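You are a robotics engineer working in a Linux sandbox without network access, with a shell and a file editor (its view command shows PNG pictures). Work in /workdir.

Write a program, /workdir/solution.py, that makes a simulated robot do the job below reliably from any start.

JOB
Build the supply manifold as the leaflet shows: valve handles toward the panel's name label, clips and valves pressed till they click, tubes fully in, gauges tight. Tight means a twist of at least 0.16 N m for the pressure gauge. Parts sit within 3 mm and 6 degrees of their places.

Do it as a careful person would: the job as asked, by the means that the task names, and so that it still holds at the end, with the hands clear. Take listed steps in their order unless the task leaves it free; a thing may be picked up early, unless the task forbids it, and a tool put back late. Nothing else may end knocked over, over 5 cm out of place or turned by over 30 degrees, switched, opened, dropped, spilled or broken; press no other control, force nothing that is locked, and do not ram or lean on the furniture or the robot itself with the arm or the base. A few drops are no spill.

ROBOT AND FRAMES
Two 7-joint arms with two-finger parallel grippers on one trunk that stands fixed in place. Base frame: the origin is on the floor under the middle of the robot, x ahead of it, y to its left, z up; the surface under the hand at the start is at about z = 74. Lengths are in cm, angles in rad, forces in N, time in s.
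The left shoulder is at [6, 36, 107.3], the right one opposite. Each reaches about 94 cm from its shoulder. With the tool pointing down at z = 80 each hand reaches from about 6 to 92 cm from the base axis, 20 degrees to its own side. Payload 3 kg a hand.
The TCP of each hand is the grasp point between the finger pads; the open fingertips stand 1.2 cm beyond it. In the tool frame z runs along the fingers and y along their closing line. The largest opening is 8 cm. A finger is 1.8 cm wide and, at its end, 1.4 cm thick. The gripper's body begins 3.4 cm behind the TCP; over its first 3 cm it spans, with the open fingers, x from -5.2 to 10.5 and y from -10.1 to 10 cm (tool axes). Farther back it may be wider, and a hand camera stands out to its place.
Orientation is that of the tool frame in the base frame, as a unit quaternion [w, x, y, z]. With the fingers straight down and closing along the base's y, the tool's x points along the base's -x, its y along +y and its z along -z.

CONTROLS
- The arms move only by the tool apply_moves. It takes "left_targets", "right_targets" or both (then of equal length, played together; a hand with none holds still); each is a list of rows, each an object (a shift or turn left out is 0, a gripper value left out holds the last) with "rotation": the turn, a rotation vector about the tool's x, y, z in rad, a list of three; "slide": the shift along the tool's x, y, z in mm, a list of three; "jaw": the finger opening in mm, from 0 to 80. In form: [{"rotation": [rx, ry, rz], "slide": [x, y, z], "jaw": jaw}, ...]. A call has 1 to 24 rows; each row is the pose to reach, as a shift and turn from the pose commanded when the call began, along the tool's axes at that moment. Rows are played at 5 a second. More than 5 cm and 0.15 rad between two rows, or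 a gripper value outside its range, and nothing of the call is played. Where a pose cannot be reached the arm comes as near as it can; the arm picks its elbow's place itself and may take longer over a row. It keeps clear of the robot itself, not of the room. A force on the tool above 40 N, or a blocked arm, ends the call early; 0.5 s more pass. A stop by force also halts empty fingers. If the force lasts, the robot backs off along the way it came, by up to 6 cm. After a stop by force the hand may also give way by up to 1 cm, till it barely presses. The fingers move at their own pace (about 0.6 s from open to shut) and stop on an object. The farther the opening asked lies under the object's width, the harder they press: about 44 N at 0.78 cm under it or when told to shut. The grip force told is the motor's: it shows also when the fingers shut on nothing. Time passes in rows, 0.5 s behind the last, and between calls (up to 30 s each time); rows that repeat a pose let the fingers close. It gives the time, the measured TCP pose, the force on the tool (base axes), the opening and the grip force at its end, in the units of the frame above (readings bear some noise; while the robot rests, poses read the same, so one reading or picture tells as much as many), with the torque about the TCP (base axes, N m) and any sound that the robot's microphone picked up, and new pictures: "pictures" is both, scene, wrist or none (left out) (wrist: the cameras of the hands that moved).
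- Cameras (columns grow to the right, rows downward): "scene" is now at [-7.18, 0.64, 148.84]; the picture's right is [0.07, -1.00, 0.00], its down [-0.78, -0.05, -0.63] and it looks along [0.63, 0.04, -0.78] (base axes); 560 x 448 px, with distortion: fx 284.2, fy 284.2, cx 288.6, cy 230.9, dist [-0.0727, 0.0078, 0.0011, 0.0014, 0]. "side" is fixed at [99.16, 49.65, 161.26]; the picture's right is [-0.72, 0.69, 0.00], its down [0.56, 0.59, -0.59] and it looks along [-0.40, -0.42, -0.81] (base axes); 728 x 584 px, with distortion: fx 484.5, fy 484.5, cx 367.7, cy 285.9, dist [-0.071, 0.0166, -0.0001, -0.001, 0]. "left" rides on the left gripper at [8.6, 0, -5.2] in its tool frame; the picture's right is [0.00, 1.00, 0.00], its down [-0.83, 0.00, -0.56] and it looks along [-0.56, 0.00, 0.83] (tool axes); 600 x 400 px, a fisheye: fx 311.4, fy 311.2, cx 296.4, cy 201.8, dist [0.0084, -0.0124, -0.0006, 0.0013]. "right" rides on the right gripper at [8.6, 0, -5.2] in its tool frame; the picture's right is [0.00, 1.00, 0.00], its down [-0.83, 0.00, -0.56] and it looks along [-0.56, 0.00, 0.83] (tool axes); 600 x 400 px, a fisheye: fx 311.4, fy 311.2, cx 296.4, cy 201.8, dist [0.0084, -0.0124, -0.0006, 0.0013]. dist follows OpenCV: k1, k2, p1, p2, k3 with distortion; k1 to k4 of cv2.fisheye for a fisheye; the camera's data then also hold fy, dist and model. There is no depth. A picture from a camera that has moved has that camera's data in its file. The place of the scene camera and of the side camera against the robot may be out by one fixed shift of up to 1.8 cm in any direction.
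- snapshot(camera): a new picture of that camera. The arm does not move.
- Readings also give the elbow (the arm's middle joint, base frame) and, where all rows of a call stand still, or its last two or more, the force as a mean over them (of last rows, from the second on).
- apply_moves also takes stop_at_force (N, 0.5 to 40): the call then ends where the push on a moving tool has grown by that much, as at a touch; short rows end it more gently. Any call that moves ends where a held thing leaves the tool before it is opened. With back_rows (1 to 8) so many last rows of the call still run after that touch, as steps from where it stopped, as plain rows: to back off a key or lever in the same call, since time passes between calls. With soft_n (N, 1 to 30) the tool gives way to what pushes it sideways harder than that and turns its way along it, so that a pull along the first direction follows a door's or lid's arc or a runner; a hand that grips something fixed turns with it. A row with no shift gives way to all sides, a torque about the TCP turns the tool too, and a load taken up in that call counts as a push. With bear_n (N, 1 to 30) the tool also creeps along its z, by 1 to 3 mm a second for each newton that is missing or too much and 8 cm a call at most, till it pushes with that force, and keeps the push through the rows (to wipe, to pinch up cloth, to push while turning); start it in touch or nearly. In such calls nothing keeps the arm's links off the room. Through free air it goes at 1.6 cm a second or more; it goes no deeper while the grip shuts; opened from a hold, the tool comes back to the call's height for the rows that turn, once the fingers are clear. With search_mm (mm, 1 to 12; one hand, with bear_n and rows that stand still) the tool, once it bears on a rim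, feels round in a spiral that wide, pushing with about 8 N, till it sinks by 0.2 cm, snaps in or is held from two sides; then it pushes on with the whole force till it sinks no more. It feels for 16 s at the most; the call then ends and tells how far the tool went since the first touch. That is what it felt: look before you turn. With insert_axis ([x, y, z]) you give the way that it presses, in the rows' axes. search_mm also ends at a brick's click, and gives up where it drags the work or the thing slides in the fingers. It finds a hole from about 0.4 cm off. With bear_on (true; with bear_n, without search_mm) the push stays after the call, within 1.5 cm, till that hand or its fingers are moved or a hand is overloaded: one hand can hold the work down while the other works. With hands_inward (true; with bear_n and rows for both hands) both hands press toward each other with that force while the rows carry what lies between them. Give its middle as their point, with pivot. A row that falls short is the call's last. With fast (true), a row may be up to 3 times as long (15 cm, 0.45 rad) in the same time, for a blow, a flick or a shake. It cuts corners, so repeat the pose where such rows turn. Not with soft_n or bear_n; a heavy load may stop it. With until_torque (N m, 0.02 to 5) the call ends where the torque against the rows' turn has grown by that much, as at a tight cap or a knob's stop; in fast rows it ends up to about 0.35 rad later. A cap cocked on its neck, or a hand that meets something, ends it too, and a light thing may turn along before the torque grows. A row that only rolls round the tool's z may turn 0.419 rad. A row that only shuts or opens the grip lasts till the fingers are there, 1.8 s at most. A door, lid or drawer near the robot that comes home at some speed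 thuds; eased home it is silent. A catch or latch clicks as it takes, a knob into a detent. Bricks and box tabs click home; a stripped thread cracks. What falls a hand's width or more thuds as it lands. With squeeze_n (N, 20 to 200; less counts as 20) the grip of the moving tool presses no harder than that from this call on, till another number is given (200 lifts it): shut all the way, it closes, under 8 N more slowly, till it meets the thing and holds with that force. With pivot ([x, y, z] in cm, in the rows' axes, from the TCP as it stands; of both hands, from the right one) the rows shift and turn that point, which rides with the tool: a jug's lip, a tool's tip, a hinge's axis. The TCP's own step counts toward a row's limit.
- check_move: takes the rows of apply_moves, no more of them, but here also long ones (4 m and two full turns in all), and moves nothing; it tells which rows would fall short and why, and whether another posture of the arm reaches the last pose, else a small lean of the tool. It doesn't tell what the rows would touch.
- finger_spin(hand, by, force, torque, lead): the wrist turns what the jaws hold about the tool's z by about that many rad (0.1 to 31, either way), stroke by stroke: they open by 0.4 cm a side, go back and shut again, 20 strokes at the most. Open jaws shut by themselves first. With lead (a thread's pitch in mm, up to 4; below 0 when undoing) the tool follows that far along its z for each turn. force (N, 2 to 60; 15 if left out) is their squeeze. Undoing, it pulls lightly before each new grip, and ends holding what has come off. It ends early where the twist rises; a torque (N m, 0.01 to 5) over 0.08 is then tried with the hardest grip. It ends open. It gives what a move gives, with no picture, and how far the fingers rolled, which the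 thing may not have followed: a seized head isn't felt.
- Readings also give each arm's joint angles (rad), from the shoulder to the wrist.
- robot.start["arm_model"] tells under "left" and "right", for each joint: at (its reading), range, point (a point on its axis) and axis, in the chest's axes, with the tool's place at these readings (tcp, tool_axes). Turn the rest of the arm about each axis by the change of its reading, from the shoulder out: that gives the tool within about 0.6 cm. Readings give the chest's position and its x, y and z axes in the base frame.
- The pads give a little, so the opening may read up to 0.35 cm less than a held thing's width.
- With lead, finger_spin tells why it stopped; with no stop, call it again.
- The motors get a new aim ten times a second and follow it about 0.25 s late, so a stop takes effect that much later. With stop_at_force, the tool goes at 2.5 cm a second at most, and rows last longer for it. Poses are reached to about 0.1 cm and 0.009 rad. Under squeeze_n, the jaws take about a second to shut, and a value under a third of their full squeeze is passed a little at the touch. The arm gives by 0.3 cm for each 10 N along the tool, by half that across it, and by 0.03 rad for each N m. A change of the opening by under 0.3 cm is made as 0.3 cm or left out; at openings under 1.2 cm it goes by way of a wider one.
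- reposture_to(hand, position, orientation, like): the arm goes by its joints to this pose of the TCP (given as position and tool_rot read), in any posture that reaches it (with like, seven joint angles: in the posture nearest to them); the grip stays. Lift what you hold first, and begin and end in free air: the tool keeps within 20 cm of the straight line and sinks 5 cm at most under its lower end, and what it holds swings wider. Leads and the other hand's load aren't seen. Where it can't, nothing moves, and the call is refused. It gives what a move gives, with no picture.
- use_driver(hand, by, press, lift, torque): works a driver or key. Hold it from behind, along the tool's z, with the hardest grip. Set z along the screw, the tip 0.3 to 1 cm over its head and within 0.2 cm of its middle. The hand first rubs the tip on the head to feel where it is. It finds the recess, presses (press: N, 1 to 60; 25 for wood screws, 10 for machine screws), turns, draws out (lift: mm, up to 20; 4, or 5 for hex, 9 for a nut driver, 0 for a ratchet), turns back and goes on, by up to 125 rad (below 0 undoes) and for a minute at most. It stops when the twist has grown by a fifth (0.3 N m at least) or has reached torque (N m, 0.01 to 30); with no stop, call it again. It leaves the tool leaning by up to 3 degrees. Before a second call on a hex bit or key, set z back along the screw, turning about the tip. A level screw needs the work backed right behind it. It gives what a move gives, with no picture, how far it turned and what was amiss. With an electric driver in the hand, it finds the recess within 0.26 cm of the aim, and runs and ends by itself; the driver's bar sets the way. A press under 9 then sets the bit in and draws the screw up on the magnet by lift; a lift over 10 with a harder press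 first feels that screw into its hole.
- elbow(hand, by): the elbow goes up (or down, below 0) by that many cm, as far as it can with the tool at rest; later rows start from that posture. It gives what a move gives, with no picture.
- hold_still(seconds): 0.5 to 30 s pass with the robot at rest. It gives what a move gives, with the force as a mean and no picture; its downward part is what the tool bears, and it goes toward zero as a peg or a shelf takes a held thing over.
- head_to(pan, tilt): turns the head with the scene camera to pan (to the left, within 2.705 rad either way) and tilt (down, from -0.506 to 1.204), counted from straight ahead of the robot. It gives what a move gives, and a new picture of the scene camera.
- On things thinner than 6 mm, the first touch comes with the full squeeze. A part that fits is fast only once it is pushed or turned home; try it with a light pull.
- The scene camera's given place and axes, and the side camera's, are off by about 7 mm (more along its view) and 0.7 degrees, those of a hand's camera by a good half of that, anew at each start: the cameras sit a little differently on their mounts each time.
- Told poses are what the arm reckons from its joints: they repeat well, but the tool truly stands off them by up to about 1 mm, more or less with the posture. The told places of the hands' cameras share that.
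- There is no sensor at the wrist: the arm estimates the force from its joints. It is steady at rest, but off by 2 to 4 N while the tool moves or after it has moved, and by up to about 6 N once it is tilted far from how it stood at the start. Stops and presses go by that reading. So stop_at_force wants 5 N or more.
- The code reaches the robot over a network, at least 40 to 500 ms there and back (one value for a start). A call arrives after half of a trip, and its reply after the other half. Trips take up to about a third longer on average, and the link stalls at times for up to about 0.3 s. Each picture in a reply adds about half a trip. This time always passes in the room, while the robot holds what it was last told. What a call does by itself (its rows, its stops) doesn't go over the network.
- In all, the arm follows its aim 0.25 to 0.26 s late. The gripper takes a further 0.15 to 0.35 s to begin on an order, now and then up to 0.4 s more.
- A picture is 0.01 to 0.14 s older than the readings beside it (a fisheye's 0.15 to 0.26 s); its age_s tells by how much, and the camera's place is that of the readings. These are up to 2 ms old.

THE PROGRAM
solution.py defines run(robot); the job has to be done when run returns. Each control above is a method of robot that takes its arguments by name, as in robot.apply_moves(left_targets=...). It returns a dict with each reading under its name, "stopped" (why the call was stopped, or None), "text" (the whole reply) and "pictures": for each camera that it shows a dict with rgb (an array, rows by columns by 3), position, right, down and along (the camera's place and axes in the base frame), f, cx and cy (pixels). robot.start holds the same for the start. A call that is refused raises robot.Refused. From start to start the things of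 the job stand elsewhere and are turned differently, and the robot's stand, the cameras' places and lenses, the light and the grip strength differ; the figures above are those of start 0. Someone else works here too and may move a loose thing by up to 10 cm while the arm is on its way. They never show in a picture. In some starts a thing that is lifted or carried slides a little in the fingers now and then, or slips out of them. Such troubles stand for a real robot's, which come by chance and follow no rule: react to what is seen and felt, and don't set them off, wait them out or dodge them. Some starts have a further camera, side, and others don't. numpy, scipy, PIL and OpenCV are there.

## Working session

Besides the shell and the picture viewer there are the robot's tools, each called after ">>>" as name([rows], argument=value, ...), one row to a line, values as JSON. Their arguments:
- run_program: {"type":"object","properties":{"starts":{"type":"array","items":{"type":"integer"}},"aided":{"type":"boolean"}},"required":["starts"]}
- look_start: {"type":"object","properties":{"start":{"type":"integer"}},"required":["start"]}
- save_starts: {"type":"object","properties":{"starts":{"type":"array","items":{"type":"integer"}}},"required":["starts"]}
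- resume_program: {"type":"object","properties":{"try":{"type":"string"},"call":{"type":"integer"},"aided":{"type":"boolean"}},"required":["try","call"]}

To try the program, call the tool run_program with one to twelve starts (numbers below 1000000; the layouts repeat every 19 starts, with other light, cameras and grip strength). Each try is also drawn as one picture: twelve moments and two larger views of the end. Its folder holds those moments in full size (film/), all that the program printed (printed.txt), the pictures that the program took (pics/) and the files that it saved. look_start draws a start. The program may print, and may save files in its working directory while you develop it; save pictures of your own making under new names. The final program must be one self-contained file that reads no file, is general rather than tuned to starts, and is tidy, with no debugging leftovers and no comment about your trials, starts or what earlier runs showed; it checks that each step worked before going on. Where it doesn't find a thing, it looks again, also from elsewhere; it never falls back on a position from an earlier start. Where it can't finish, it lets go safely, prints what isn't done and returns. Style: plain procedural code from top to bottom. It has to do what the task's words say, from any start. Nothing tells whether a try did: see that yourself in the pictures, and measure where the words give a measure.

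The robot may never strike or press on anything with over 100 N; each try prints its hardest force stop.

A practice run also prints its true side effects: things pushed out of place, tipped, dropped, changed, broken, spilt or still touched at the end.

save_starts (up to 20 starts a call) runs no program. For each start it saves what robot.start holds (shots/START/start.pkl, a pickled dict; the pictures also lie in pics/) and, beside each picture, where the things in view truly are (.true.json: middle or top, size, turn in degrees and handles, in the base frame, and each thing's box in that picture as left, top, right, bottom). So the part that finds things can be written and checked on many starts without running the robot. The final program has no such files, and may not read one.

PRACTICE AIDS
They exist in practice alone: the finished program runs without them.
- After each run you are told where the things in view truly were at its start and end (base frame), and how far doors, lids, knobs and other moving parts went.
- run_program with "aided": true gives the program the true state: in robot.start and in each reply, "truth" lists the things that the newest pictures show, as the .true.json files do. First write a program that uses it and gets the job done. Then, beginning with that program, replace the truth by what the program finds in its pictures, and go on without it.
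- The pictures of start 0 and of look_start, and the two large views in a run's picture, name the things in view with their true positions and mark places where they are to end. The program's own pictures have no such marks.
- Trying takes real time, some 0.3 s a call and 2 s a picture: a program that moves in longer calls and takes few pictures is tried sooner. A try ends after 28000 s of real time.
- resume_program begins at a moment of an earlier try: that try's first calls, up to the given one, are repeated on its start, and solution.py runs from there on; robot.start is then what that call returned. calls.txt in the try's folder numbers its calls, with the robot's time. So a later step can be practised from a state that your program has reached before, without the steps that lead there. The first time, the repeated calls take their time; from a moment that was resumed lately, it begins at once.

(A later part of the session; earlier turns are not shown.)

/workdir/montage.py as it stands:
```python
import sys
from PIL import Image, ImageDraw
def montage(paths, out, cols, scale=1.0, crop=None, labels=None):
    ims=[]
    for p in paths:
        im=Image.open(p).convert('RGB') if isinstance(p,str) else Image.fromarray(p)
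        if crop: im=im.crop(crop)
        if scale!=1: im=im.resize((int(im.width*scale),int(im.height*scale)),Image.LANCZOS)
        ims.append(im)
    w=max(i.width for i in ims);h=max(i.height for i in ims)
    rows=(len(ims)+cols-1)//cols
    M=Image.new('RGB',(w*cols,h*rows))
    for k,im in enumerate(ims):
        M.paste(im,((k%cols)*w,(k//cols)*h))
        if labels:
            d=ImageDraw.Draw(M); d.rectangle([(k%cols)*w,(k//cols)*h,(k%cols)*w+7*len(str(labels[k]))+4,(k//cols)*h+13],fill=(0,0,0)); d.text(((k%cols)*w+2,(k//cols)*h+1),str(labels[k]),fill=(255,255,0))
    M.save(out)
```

View /workdir/v/a.png

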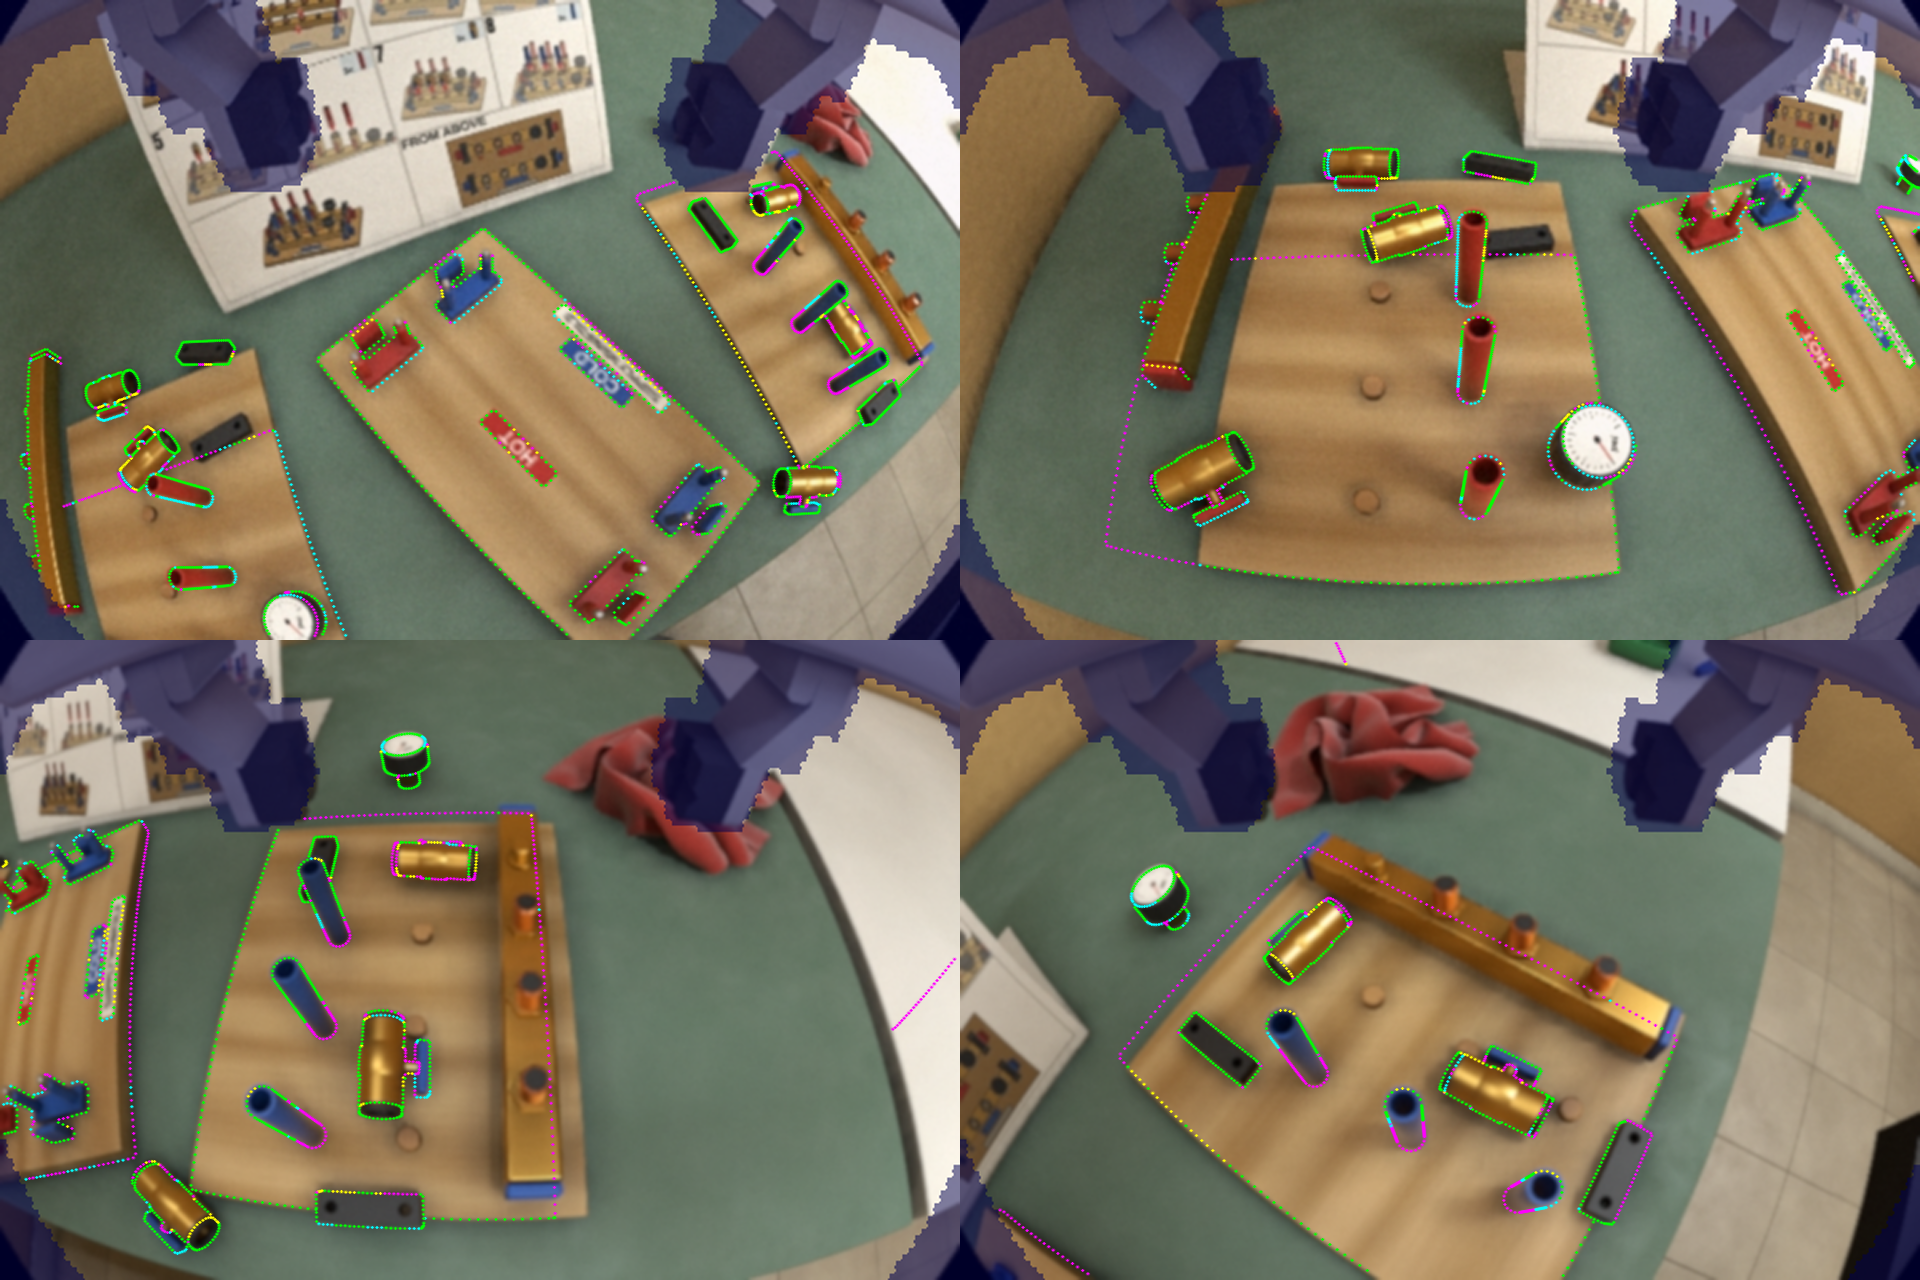

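```bash
cd /workdir && wc -l src/*.py lib.py && cat src/a_head.py src/b_kin.py src/c_shapes.py
```

```text
  108 src/a_head.py
   74 src/b_kin.py
  193 src/c_shapes.py
  211 src/d_move.py
  247 src/e_see.py
  178 src/f_find.py
   49 src/x_dev.py
   71 lib.py
 1131 total
"""Builds the supply manifold with two arms and their hand cameras.

Lengths are in cm and angles in rad. A pose is a 4 x 4 matrix; most helpers also take stacks of them.
"""
import functools
import itertools
import math
from types import SimpleNamespace

import cv2
import numpy as np
from scipy import ndimage
from scipy.spatial.transform import Rotation

ARMS = ("left", "right")
OTHER = {"left": "right", "right": "left"}
SIDE = {"left": 1.0, "right": -1.0}
X, Y, Z = np.eye(3)

state = SimpleNamespace()


class Setback(Exception):
    """A step did not work out; the caller may look again and retry it."""


# ---------------------------------------------------------------- poses

def norm(v):
    return np.linalg.norm(v, axis=-1)


def unit(v):
    v = np.asarray(v, float)
    return v / np.maximum(norm(v), 1e-12)[..., None]


def pose(position=(0, 0, 0), rotation=np.eye(3)):
    position, rotation = np.asarray(position, float), np.asarray(rotation, float)
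    out = np.zeros(np.broadcast_shapes(position.shape[:-1], rotation.shape[:-2]) + (4, 4))
    out[..., :3, :3], out[..., :3, 3], out[..., 3, 3] = rotation, position, 1.0
    return out


def shift(x=0.0, y=0.0, z=0.0):
    return pose(np.stack(np.broadcast_arrays(x, y, z), -1))


def spin(vector):
    """The pose that turns by a rotation vector."""
    vector = np.asarray(vector, float)
    matrix = Rotation.from_rotvec(vector.reshape(-1, 3)).as_matrix()
    return pose(rotation=matrix.reshape(vector.shape + (3,)))


def turn(axis, angle):
    return spin(np.asarray(angle, float)[..., None] * axis)


def turn_vector(poses):
    vector = Rotation.from_matrix(poses[..., :3, :3].reshape(-1, 3, 3)).as_rotvec()
    return vector.reshape(poses.shape[:-2] + (3,))


def inverse(poses):
    back = np.swapaxes(poses[..., :3, :3], -1, -2)
    return pose(-(back @ poses[..., :3, 3:])[..., 0], back)


def place(poses, points):
    """Points (n, 3) carried by a pose, or by each of a stack of poses."""
    return np.asarray(points, float) @ np.swapaxes(poses[..., :3, :3], -1, -2) + poses[..., None, :3, 3]


def frame(position, z_axis, x_hint):
    z_axis = unit(z_axis)
    y_axis = unit(np.cross(z_axis, x_hint))
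    return pose(position, np.stack(np.broadcast_arrays(np.cross(y_axis, z_axis), y_axis, z_axis), -1))


def moved(poses, offset):
    """Poses shifted along the base's axes."""
    return pose(poses[..., :3, 3] + offset, poses[..., :3, :3])


def gap(first, second):
    """Distance and angle between poses."""
    step = inverse(first) @ second
    return norm(step[..., :3, 3]), norm(turn_vector(step))


def blend(first, second, shares):
    step = inverse(first) @ second
    shares = np.asarray(shares, float)[:, None]
    return first @ moved(spin(shares * turn_vector(step)), shares * step[:3, 3])


def combinations(*choices):
    """All products of one pose from each stack, in order."""
    out = np.eye(4)[None]
    for stack in choices:
        out = (out[:, None] @ np.reshape(stack, (1, -1, 4, 4))).reshape(-1, 4, 4)
    return out


DOWN = turn(Y, math.pi)


# ---------------------------------------------------------------- the arms' kinematics

def read_arm_model(arm):
    told = state.reply["arm_model"][arm]
    chest = pose(state.reply["chest position"], np.transpose(state.reply["chest axes"]))
    axes = unit(np.array(told["axis"]) @ chest[:3, :3].T)
    cross = np.array([np.cross(np.eye(3), axis) for axis in axes])
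    tool = chest @ frame(told["tcp"], told["tool_axes"][2], told["tool_axes"][0])
    return SimpleNamespace(at=np.array(told["at"]), limits=np.array(told["range"]), axes=axes, cross=cross,
                           points=place(chest, told["point"]), tool=tool)


def forward(arm, angles):
    """Tool poses, Jacobians and joint centres for a stack of joint angles."""
    model = state.model[arm]
    change = (angles - model.at)[..., None, None]
    turns = np.eye(3) + np.sin(change) * model.cross + (1 - np.cos(change)) * (model.cross @ model.cross)
    links = pose(model.points - (turns @ model.points[..., None])[..., 0], turns)
    for joint in range(1, 7):
        links[:, joint] = links[:, joint - 1] @ links[:, joint]
    axes = (links[..., :3, :3] @ model.axes[..., None])[..., 0]
    centres = (links[..., :3, :3] @ model.points[..., None])[..., 0] + links[..., :3, 3]
    tool = links[:, 6] @ model.tool
    jacobian = np.concatenate([np.cross(axes, tool[:, None, :3, 3] - centres) / 30, axes], -1)
    return tool, np.swapaxes(jacobian, 1, 2), centres


def track(arm, angles, goals, rounds, free=np.ones(7)):
    """Least joint motion toward the goals, as the arm makes it. Gives the angles and what is missed."""
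    for done in range(rounds + 1):
        tool, jacobian, _ = forward(arm, angles)
        error = np.concatenate([(goals[:, :3, 3] - tool[:, :3, 3]) / 30, turn_vector(goals @ inverse(tool))], 1)
        if done == rounds:
            return angles, norm(error) * 30
        jacobian = jacobian * free
        across = np.swapaxes(jacobian, 1, 2)
        step = (across @ np.linalg.solve(jacobian @ across + 2e-4 * np.eye(6), error[..., None]))[..., 0]
        angles = angles + step / np.maximum(1.0, np.abs(step).max(1, keepdims=True) / 0.5)


def joint_room(arm, angles):
    """How far the tightest joint is from its end; a stretched elbow counts as an end."""
    low, high = state.model[arm].limits.T
    return np.minimum(np.minimum(angles - low, high - angles).min(-1), angles[..., 3] - 0.62)


def posture(arm, goals):
    """Elbow-up joint angles for the goals, and their room to the joints' ends (below 0: out of reach)."""
    model = state.model[arm]
    ahead = goals[:, :3, 3] - 15 * goals[:, :3, 2] - model.points[0]
    angles = np.tile([0.0, 0.2, 0.0, 2.0, 0.0, 1.0, -0.8], (len(goals), 1))
    angles[:, 0] = np.arctan2(ahead[:, 1], ahead[:, 0]) * model.axes[0, 2]
    tool = forward(arm, angles)[0]
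    swing = np.cross(tool[:, :3, 2], goals[:, :3, 2])
    swing = unit(swing) * np.arctan2(norm(swing), (tool[:, :3, 2] * goals[:, :3, 2]).sum(1))[:, None]
    roll = turn_vector(inverse(spin(swing) @ tool) @ goals)[:, 2]
    angles[:, 6] += roll * np.sign(model.axes[6] @ model.tool[:3, 2])
    angles, missed = track(arm, angles, goals, 10, free=np.array([1, 1, 0, 1, 1, 1, 1.0]))
    middle = model.limits[6].mean()
    angles[:, 6] = (angles[:, 6] - middle + math.pi) % (2 * math.pi) - math.pi + middle
    return angles, np.where(missed < 0.05, joint_room(arm, angles), -1.0)


def follow(arm, start, paths):
    """Joint angles along a stack of tool paths, and each path's least room to the joints' ends."""
    angles = np.broadcast_to(start, (len(paths), 7))
    trail, room = [], np.full(len(paths), np.inf)
    for index in range(paths.shape[1]):
        angles, missed = track(arm, angles, paths[:, index], 2)
        room = np.minimum(room, np.where(missed < 0.3, joint_room(arm, angles), -1.0))
        trail.append(angles)
    return np.stack(trail, 1), room


# ---------------------------------------------------------------- shapes of the parts and of the hand

COLOURS = ("green", "wood", "brass", "copper", "red", "blue", "black", "white", "other")
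SOLID = np.dtype([("pose", float, (4, 4)), ("half", float, 3), ("round", bool), ("colour", int)])

TABLE = 74.0
BOARD, PANEL = 0.9, 1.8
ROW = {"red": 5.0, "blue": -3.8}
SADDLE, PIN = 12.1, 2.05
STUBS, NIPPLE = (-8.5, -3.0, 2.5), 8.0
HEADER_SEAT = 4.3


def box(centre, size, colour="other", turned=np.eye(4)):
    return shift(*centre) @ turned, np.array(size) / 2, False, COLOURS.index(colour)


def rod(centre, radius, length, colour="other", turned=np.eye(4)):
    return shift(*centre) @ turned, (radius, radius, length / 2), True, COLOURS.index(colour)


def panel_shape(colour):
    solids = [box((0, 0, PANEL / 2), (33, 19, PANEL), "wood"), box((0, -8.45, PANEL), (12.2, 1.4, 0.04), "white")]
    for colour, row in ROW.items():
        solids.append(box((0, row - 2.8, PANEL), (7, 1.5, 0.04), colour))
        for end in (-1, 1):
            solids.append(box((end * SADDLE, row, 2.3), (2.0, 5.6, 1.0), colour))
            solids.append(box((end * 14.47, row, 3.05), (0.65, 2.4, 2.5), colour))
            for side in (-1, 1):
                solids.append(rod((end * SADDLE, row + side * PIN, 4.3), 0.48, 3.0, colour))
                solids.append(rod((end * SADDLE, row + side * PIN, 6.25), 0.27, 0.9))
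    return solids


def board_shape(colour):
    return [box((0, 0, BOARD / 2), (31, 22, BOARD), "wood")]


def leaflet_shape(colour):
    return [box((0, 0, 15), (0.3, 42, 30), "white")]


def header_shape(colour):
    solids = [box((0, 0, 0), (26.6, 3, 3), "brass"), rod((NIPPLE, 0, 2.22), 0.62, 1.45, "brass")]
    solids += [box((end * 13.65, 0, 0), (0.7, 2.8, 2.8), colour) for end in (-1, 1)]
    for along in STUBS:
        solids += [rod((along, 0, 1.65), 1.1, 0.3, "brass"), rod((along, 0, 2.8), 0.75, 2.0, "copper"),
                   rod((along, 0, 3.8), 0.62, 0.04, "black")]
    return solids


def clip_shape(colour):
    return [box((0, 0, 0), (1.8, 5.8, 1.2), "black")]


def gauge_shape(colour):
    return [rod((0, 0, 1.05), 2.1, 2.1, "black"), rod((0, 0, 2.1), 1.95, 0.1, "white"),
            rod((0, 0, -1.08), 1.0, 2.15, "brass")]


def valve_shape(colour):
    return [rod((0, 0, 0), 1.25, 5.24, "brass"), rod((0, 0, 0), 1.35, 1.8, "brass"), rod((0, 0, 2.785), 1.2, 0.33, "black"),
            rod((0, 0, -2.785), 1.2, 0.33, "black"), rod((0, -1.7, 0), 0.35, 0.9, "brass", turn(X, math.pi / 2)),
            box((0, -2.4, 0), (0.9, 0.7, 3.3), colour)]


def tube_shape(colour):
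    return [rod((0, 0, 0), 0.8, 7.5, colour)]


SHAPES = {"panel": panel_shape, "board": board_shape, "leaflet": leaflet_shape, "header": header_shape,
          "clip": clip_shape, "gauge": gauge_shape, "valve": valve_shape, "tube": tube_shape}

PARTS = ("header", "tube", "gauge", "valve", "clip")
ROUND = turn(Z, np.arange(24) * math.pi / 12)
SYMMETRIES = {"panel": np.eye(4)[None], "leaflet": np.eye(4)[None], "header": np.eye(4)[None], "board": ROUND[::12],
              "clip": combinations(ROUND[::12], turn(Y, np.array([0, math.pi]))), "gauge": ROUND,
              "valve": turn(Y, np.array([0, math.pi])), "tube": combinations(ROUND, turn(Y, np.array([0, math.pi])))}

PALM = np.array([box((0, 0, -4.9), (4.4, 20.6, 3.0)), box((0, 0, -9.0), (6.0, 20.8, 5.2)),
                 box((-4.0, 0, -6.5), (2.5, 3.4, 4.0)), box((9.3, 0, -6.4), (2.6, 2.6, 2.6), turned=turn(Y, -0.6)),
                 box((5.6, 0, -8.0), (7.0, 1.0, 1.0), turned=turn(Y, -0.4)), box((0, 0, -13.5), (6.4, 19, 4.4)),
                 rod((0, 0, -19), 4.6, 16)], SOLID)


def finger_shape(opening):
    solids = []
    for side in (-1, 1):
        solids += [box((0, side * (opening / 2 + 0.73), 0.3), (1.8, 1.46, 1.8)),
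                   box((0, side * (opening / 2 + 1.4), -1.1), (2.0, 1.4, 1.0)),
                   box((0, side * (opening / 2 + 1.7), -2.5), (2.1, 1.9, 1.8))]
    return np.array(solids, SOLID)


def placed(where, solids, grown=0.0):
    solids = solids.copy()
    solids["pose"] = where @ solids["pose"]
    solids["half"] += grown
    return solids


def surface(solids, spacing):
    """Points on the solids' surfaces, edges included."""
    points = []
    for solid in solids:
        half = solid["half"]
        ticks = [np.linspace(-reach, reach, 1 + math.ceil(2 * reach / spacing)) for reach in half]
        if solid["round"]:
            rings = [(half[0], z) for z in ticks[2]]
            rings += [(radius, end * half[2]) for radius in ticks[0][:-1] if radius >= 0 for end in (-1, 1)]
            own = np.array([(radius * math.cos(angle), radius * math.sin(angle), z) for radius, z in rings
                            for angle in np.linspace(0, 2 * math.pi, 2 + int(7 * radius / spacing))[:-1]])
        else:
            own = np.stack(np.meshgrid(*ticks), -1).reshape(-1, 3)
            own = own[(np.abs(own) > half - 1e-9).any(1)]
        points.append(place(solid["pose"], own))
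    return np.concatenate(points)


def distance_to(solids, points):
    """Distance from points (..., 3) to the nearest solid; below 0 inside."""
    nearest = np.inf
    for solid in solids:
        own = (points - solid["pose"][:3, 3]) @ solid["pose"][:3, :3]
        if solid["round"]:
            beyond = np.stack([norm(own[..., :2]), np.abs(own[..., 2])], -1) - solid["half"][1:]
        else:
            beyond = np.abs(own) - solid["half"]
        nearest = np.minimum(nearest, norm(np.maximum(beyond, 0)) + np.minimum(beyond.max(-1), 0))
    return nearest


def cast(solids, origins, rays):
    """For unit rays: the distance to the first solid that each meets, and its index (-1: none)."""
    origins = np.broadcast_to(origins, rays.shape)
    centres = solids["pose"][:, :3, 3]
    ahead = rays @ centres.T - (rays * origins).sum(1)[:, None]
    apart = (centres ** 2).sum(1) - 2 * origins @ centres.T + (origins ** 2).sum(1)[:, None] - ahead ** 2
    ray, index = np.nonzero(apart < (solids["half"] ** 2).sum(1))
    axes, half, is_round = solids["pose"][index, :3, :3], solids["half"][index], solids["round"][index]
    start = np.einsum("ni,nij->nj", origins[ray] - centres[index], axes)
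    way = np.einsum("ni,nij->nj", rays[ray], axes) + 1e-12
    middle, reach = -start / way, half / np.abs(way)
    slope = (way[:, :2] ** 2).sum(1)
    closest = -(start[:, :2] * way[:, :2]).sum(1) / slope
    inside = (half[:, 0] ** 2 - ((start[:, :2] + closest[:, None] * way[:, :2]) ** 2).sum(1)) / slope
    middle[is_round, :2] = closest[is_round, None]
    reach[is_round, :2] = (np.sign(inside) * np.sqrt(np.abs(inside)))[is_round, None]
    enter, leave = (middle - reach).max(1), (middle + reach).min(1)
    hits = np.nonzero((enter < leave) & (enter > 0))[0]
    hits = hits[np.argsort(-enter[hits])]
    depth, first = np.full(len(rays), np.inf), np.full(len(rays), -1)
    depth[ray[hits]], first[ray[hits]] = enter[hits], index[hits]
    return depth, first


def rims(solids, spacing):
    """Points on the solids' sharp edges, with the edge's direction, its two faces' normals and its solid."""
    found, owners = [], []
    for index, solid in enumerate(solids):
        half, own = solid["half"], []
        if solid["round"]:
            for angle in np.linspace(0, 2 * math.pi, max(12, int(6.3 * half[0] / spacing)), endpoint=False):
                out = math.cos(angle) * X + math.sin(angle) * Y
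                own += [(half * (out + cap), np.cross(Z, out), out, cap) for cap in (Z, -Z)]
        else:
            for along, first, second in ((X, Y, Z), (Y, Z, X), (Z, X, Y)):
                count = round(2 * half @ along / spacing)
                for step, one, two in itertools.product(range(count), (first, -first), (second, -second)):
                    own.append((half * (along * ((2 * step + 1) / count - 1) + one + two), along, one, two))
        own = np.reshape(own, (-1, 4, 3)) @ solid["pose"][:3, :3].T
        own[:, 0] += solid["pose"][:3, 3]
        found.append(own)
        owners += [index] * len(own)
    return np.concatenate(found), np.array(owners)


@functools.lru_cache(None)
def shape_of(kind, colour):
    solids = np.array(SHAPES[kind](colour), SOLID)
    size = (norm(solids["pose"][:, :3, 3]) + norm(solids["half"])).max()
    spacing = 0.25 if size < 8 else 0.5
    return dict(solids=solids, size=size, spacing=spacing, rims=rims(solids, spacing),
                dense=surface(solids, 0.18), points=surface(solids, 2 * spacing))


def new_thing(kind, colour, where):
    return SimpleNamespace(kind=kind, colour=colour, pose=where, fitted=False, **shape_of(kind, colour))


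PALM_POINTS = np.concatenate([surface(PALM[:5], 0.8), surface(PALM[5:], 1.5)])
```

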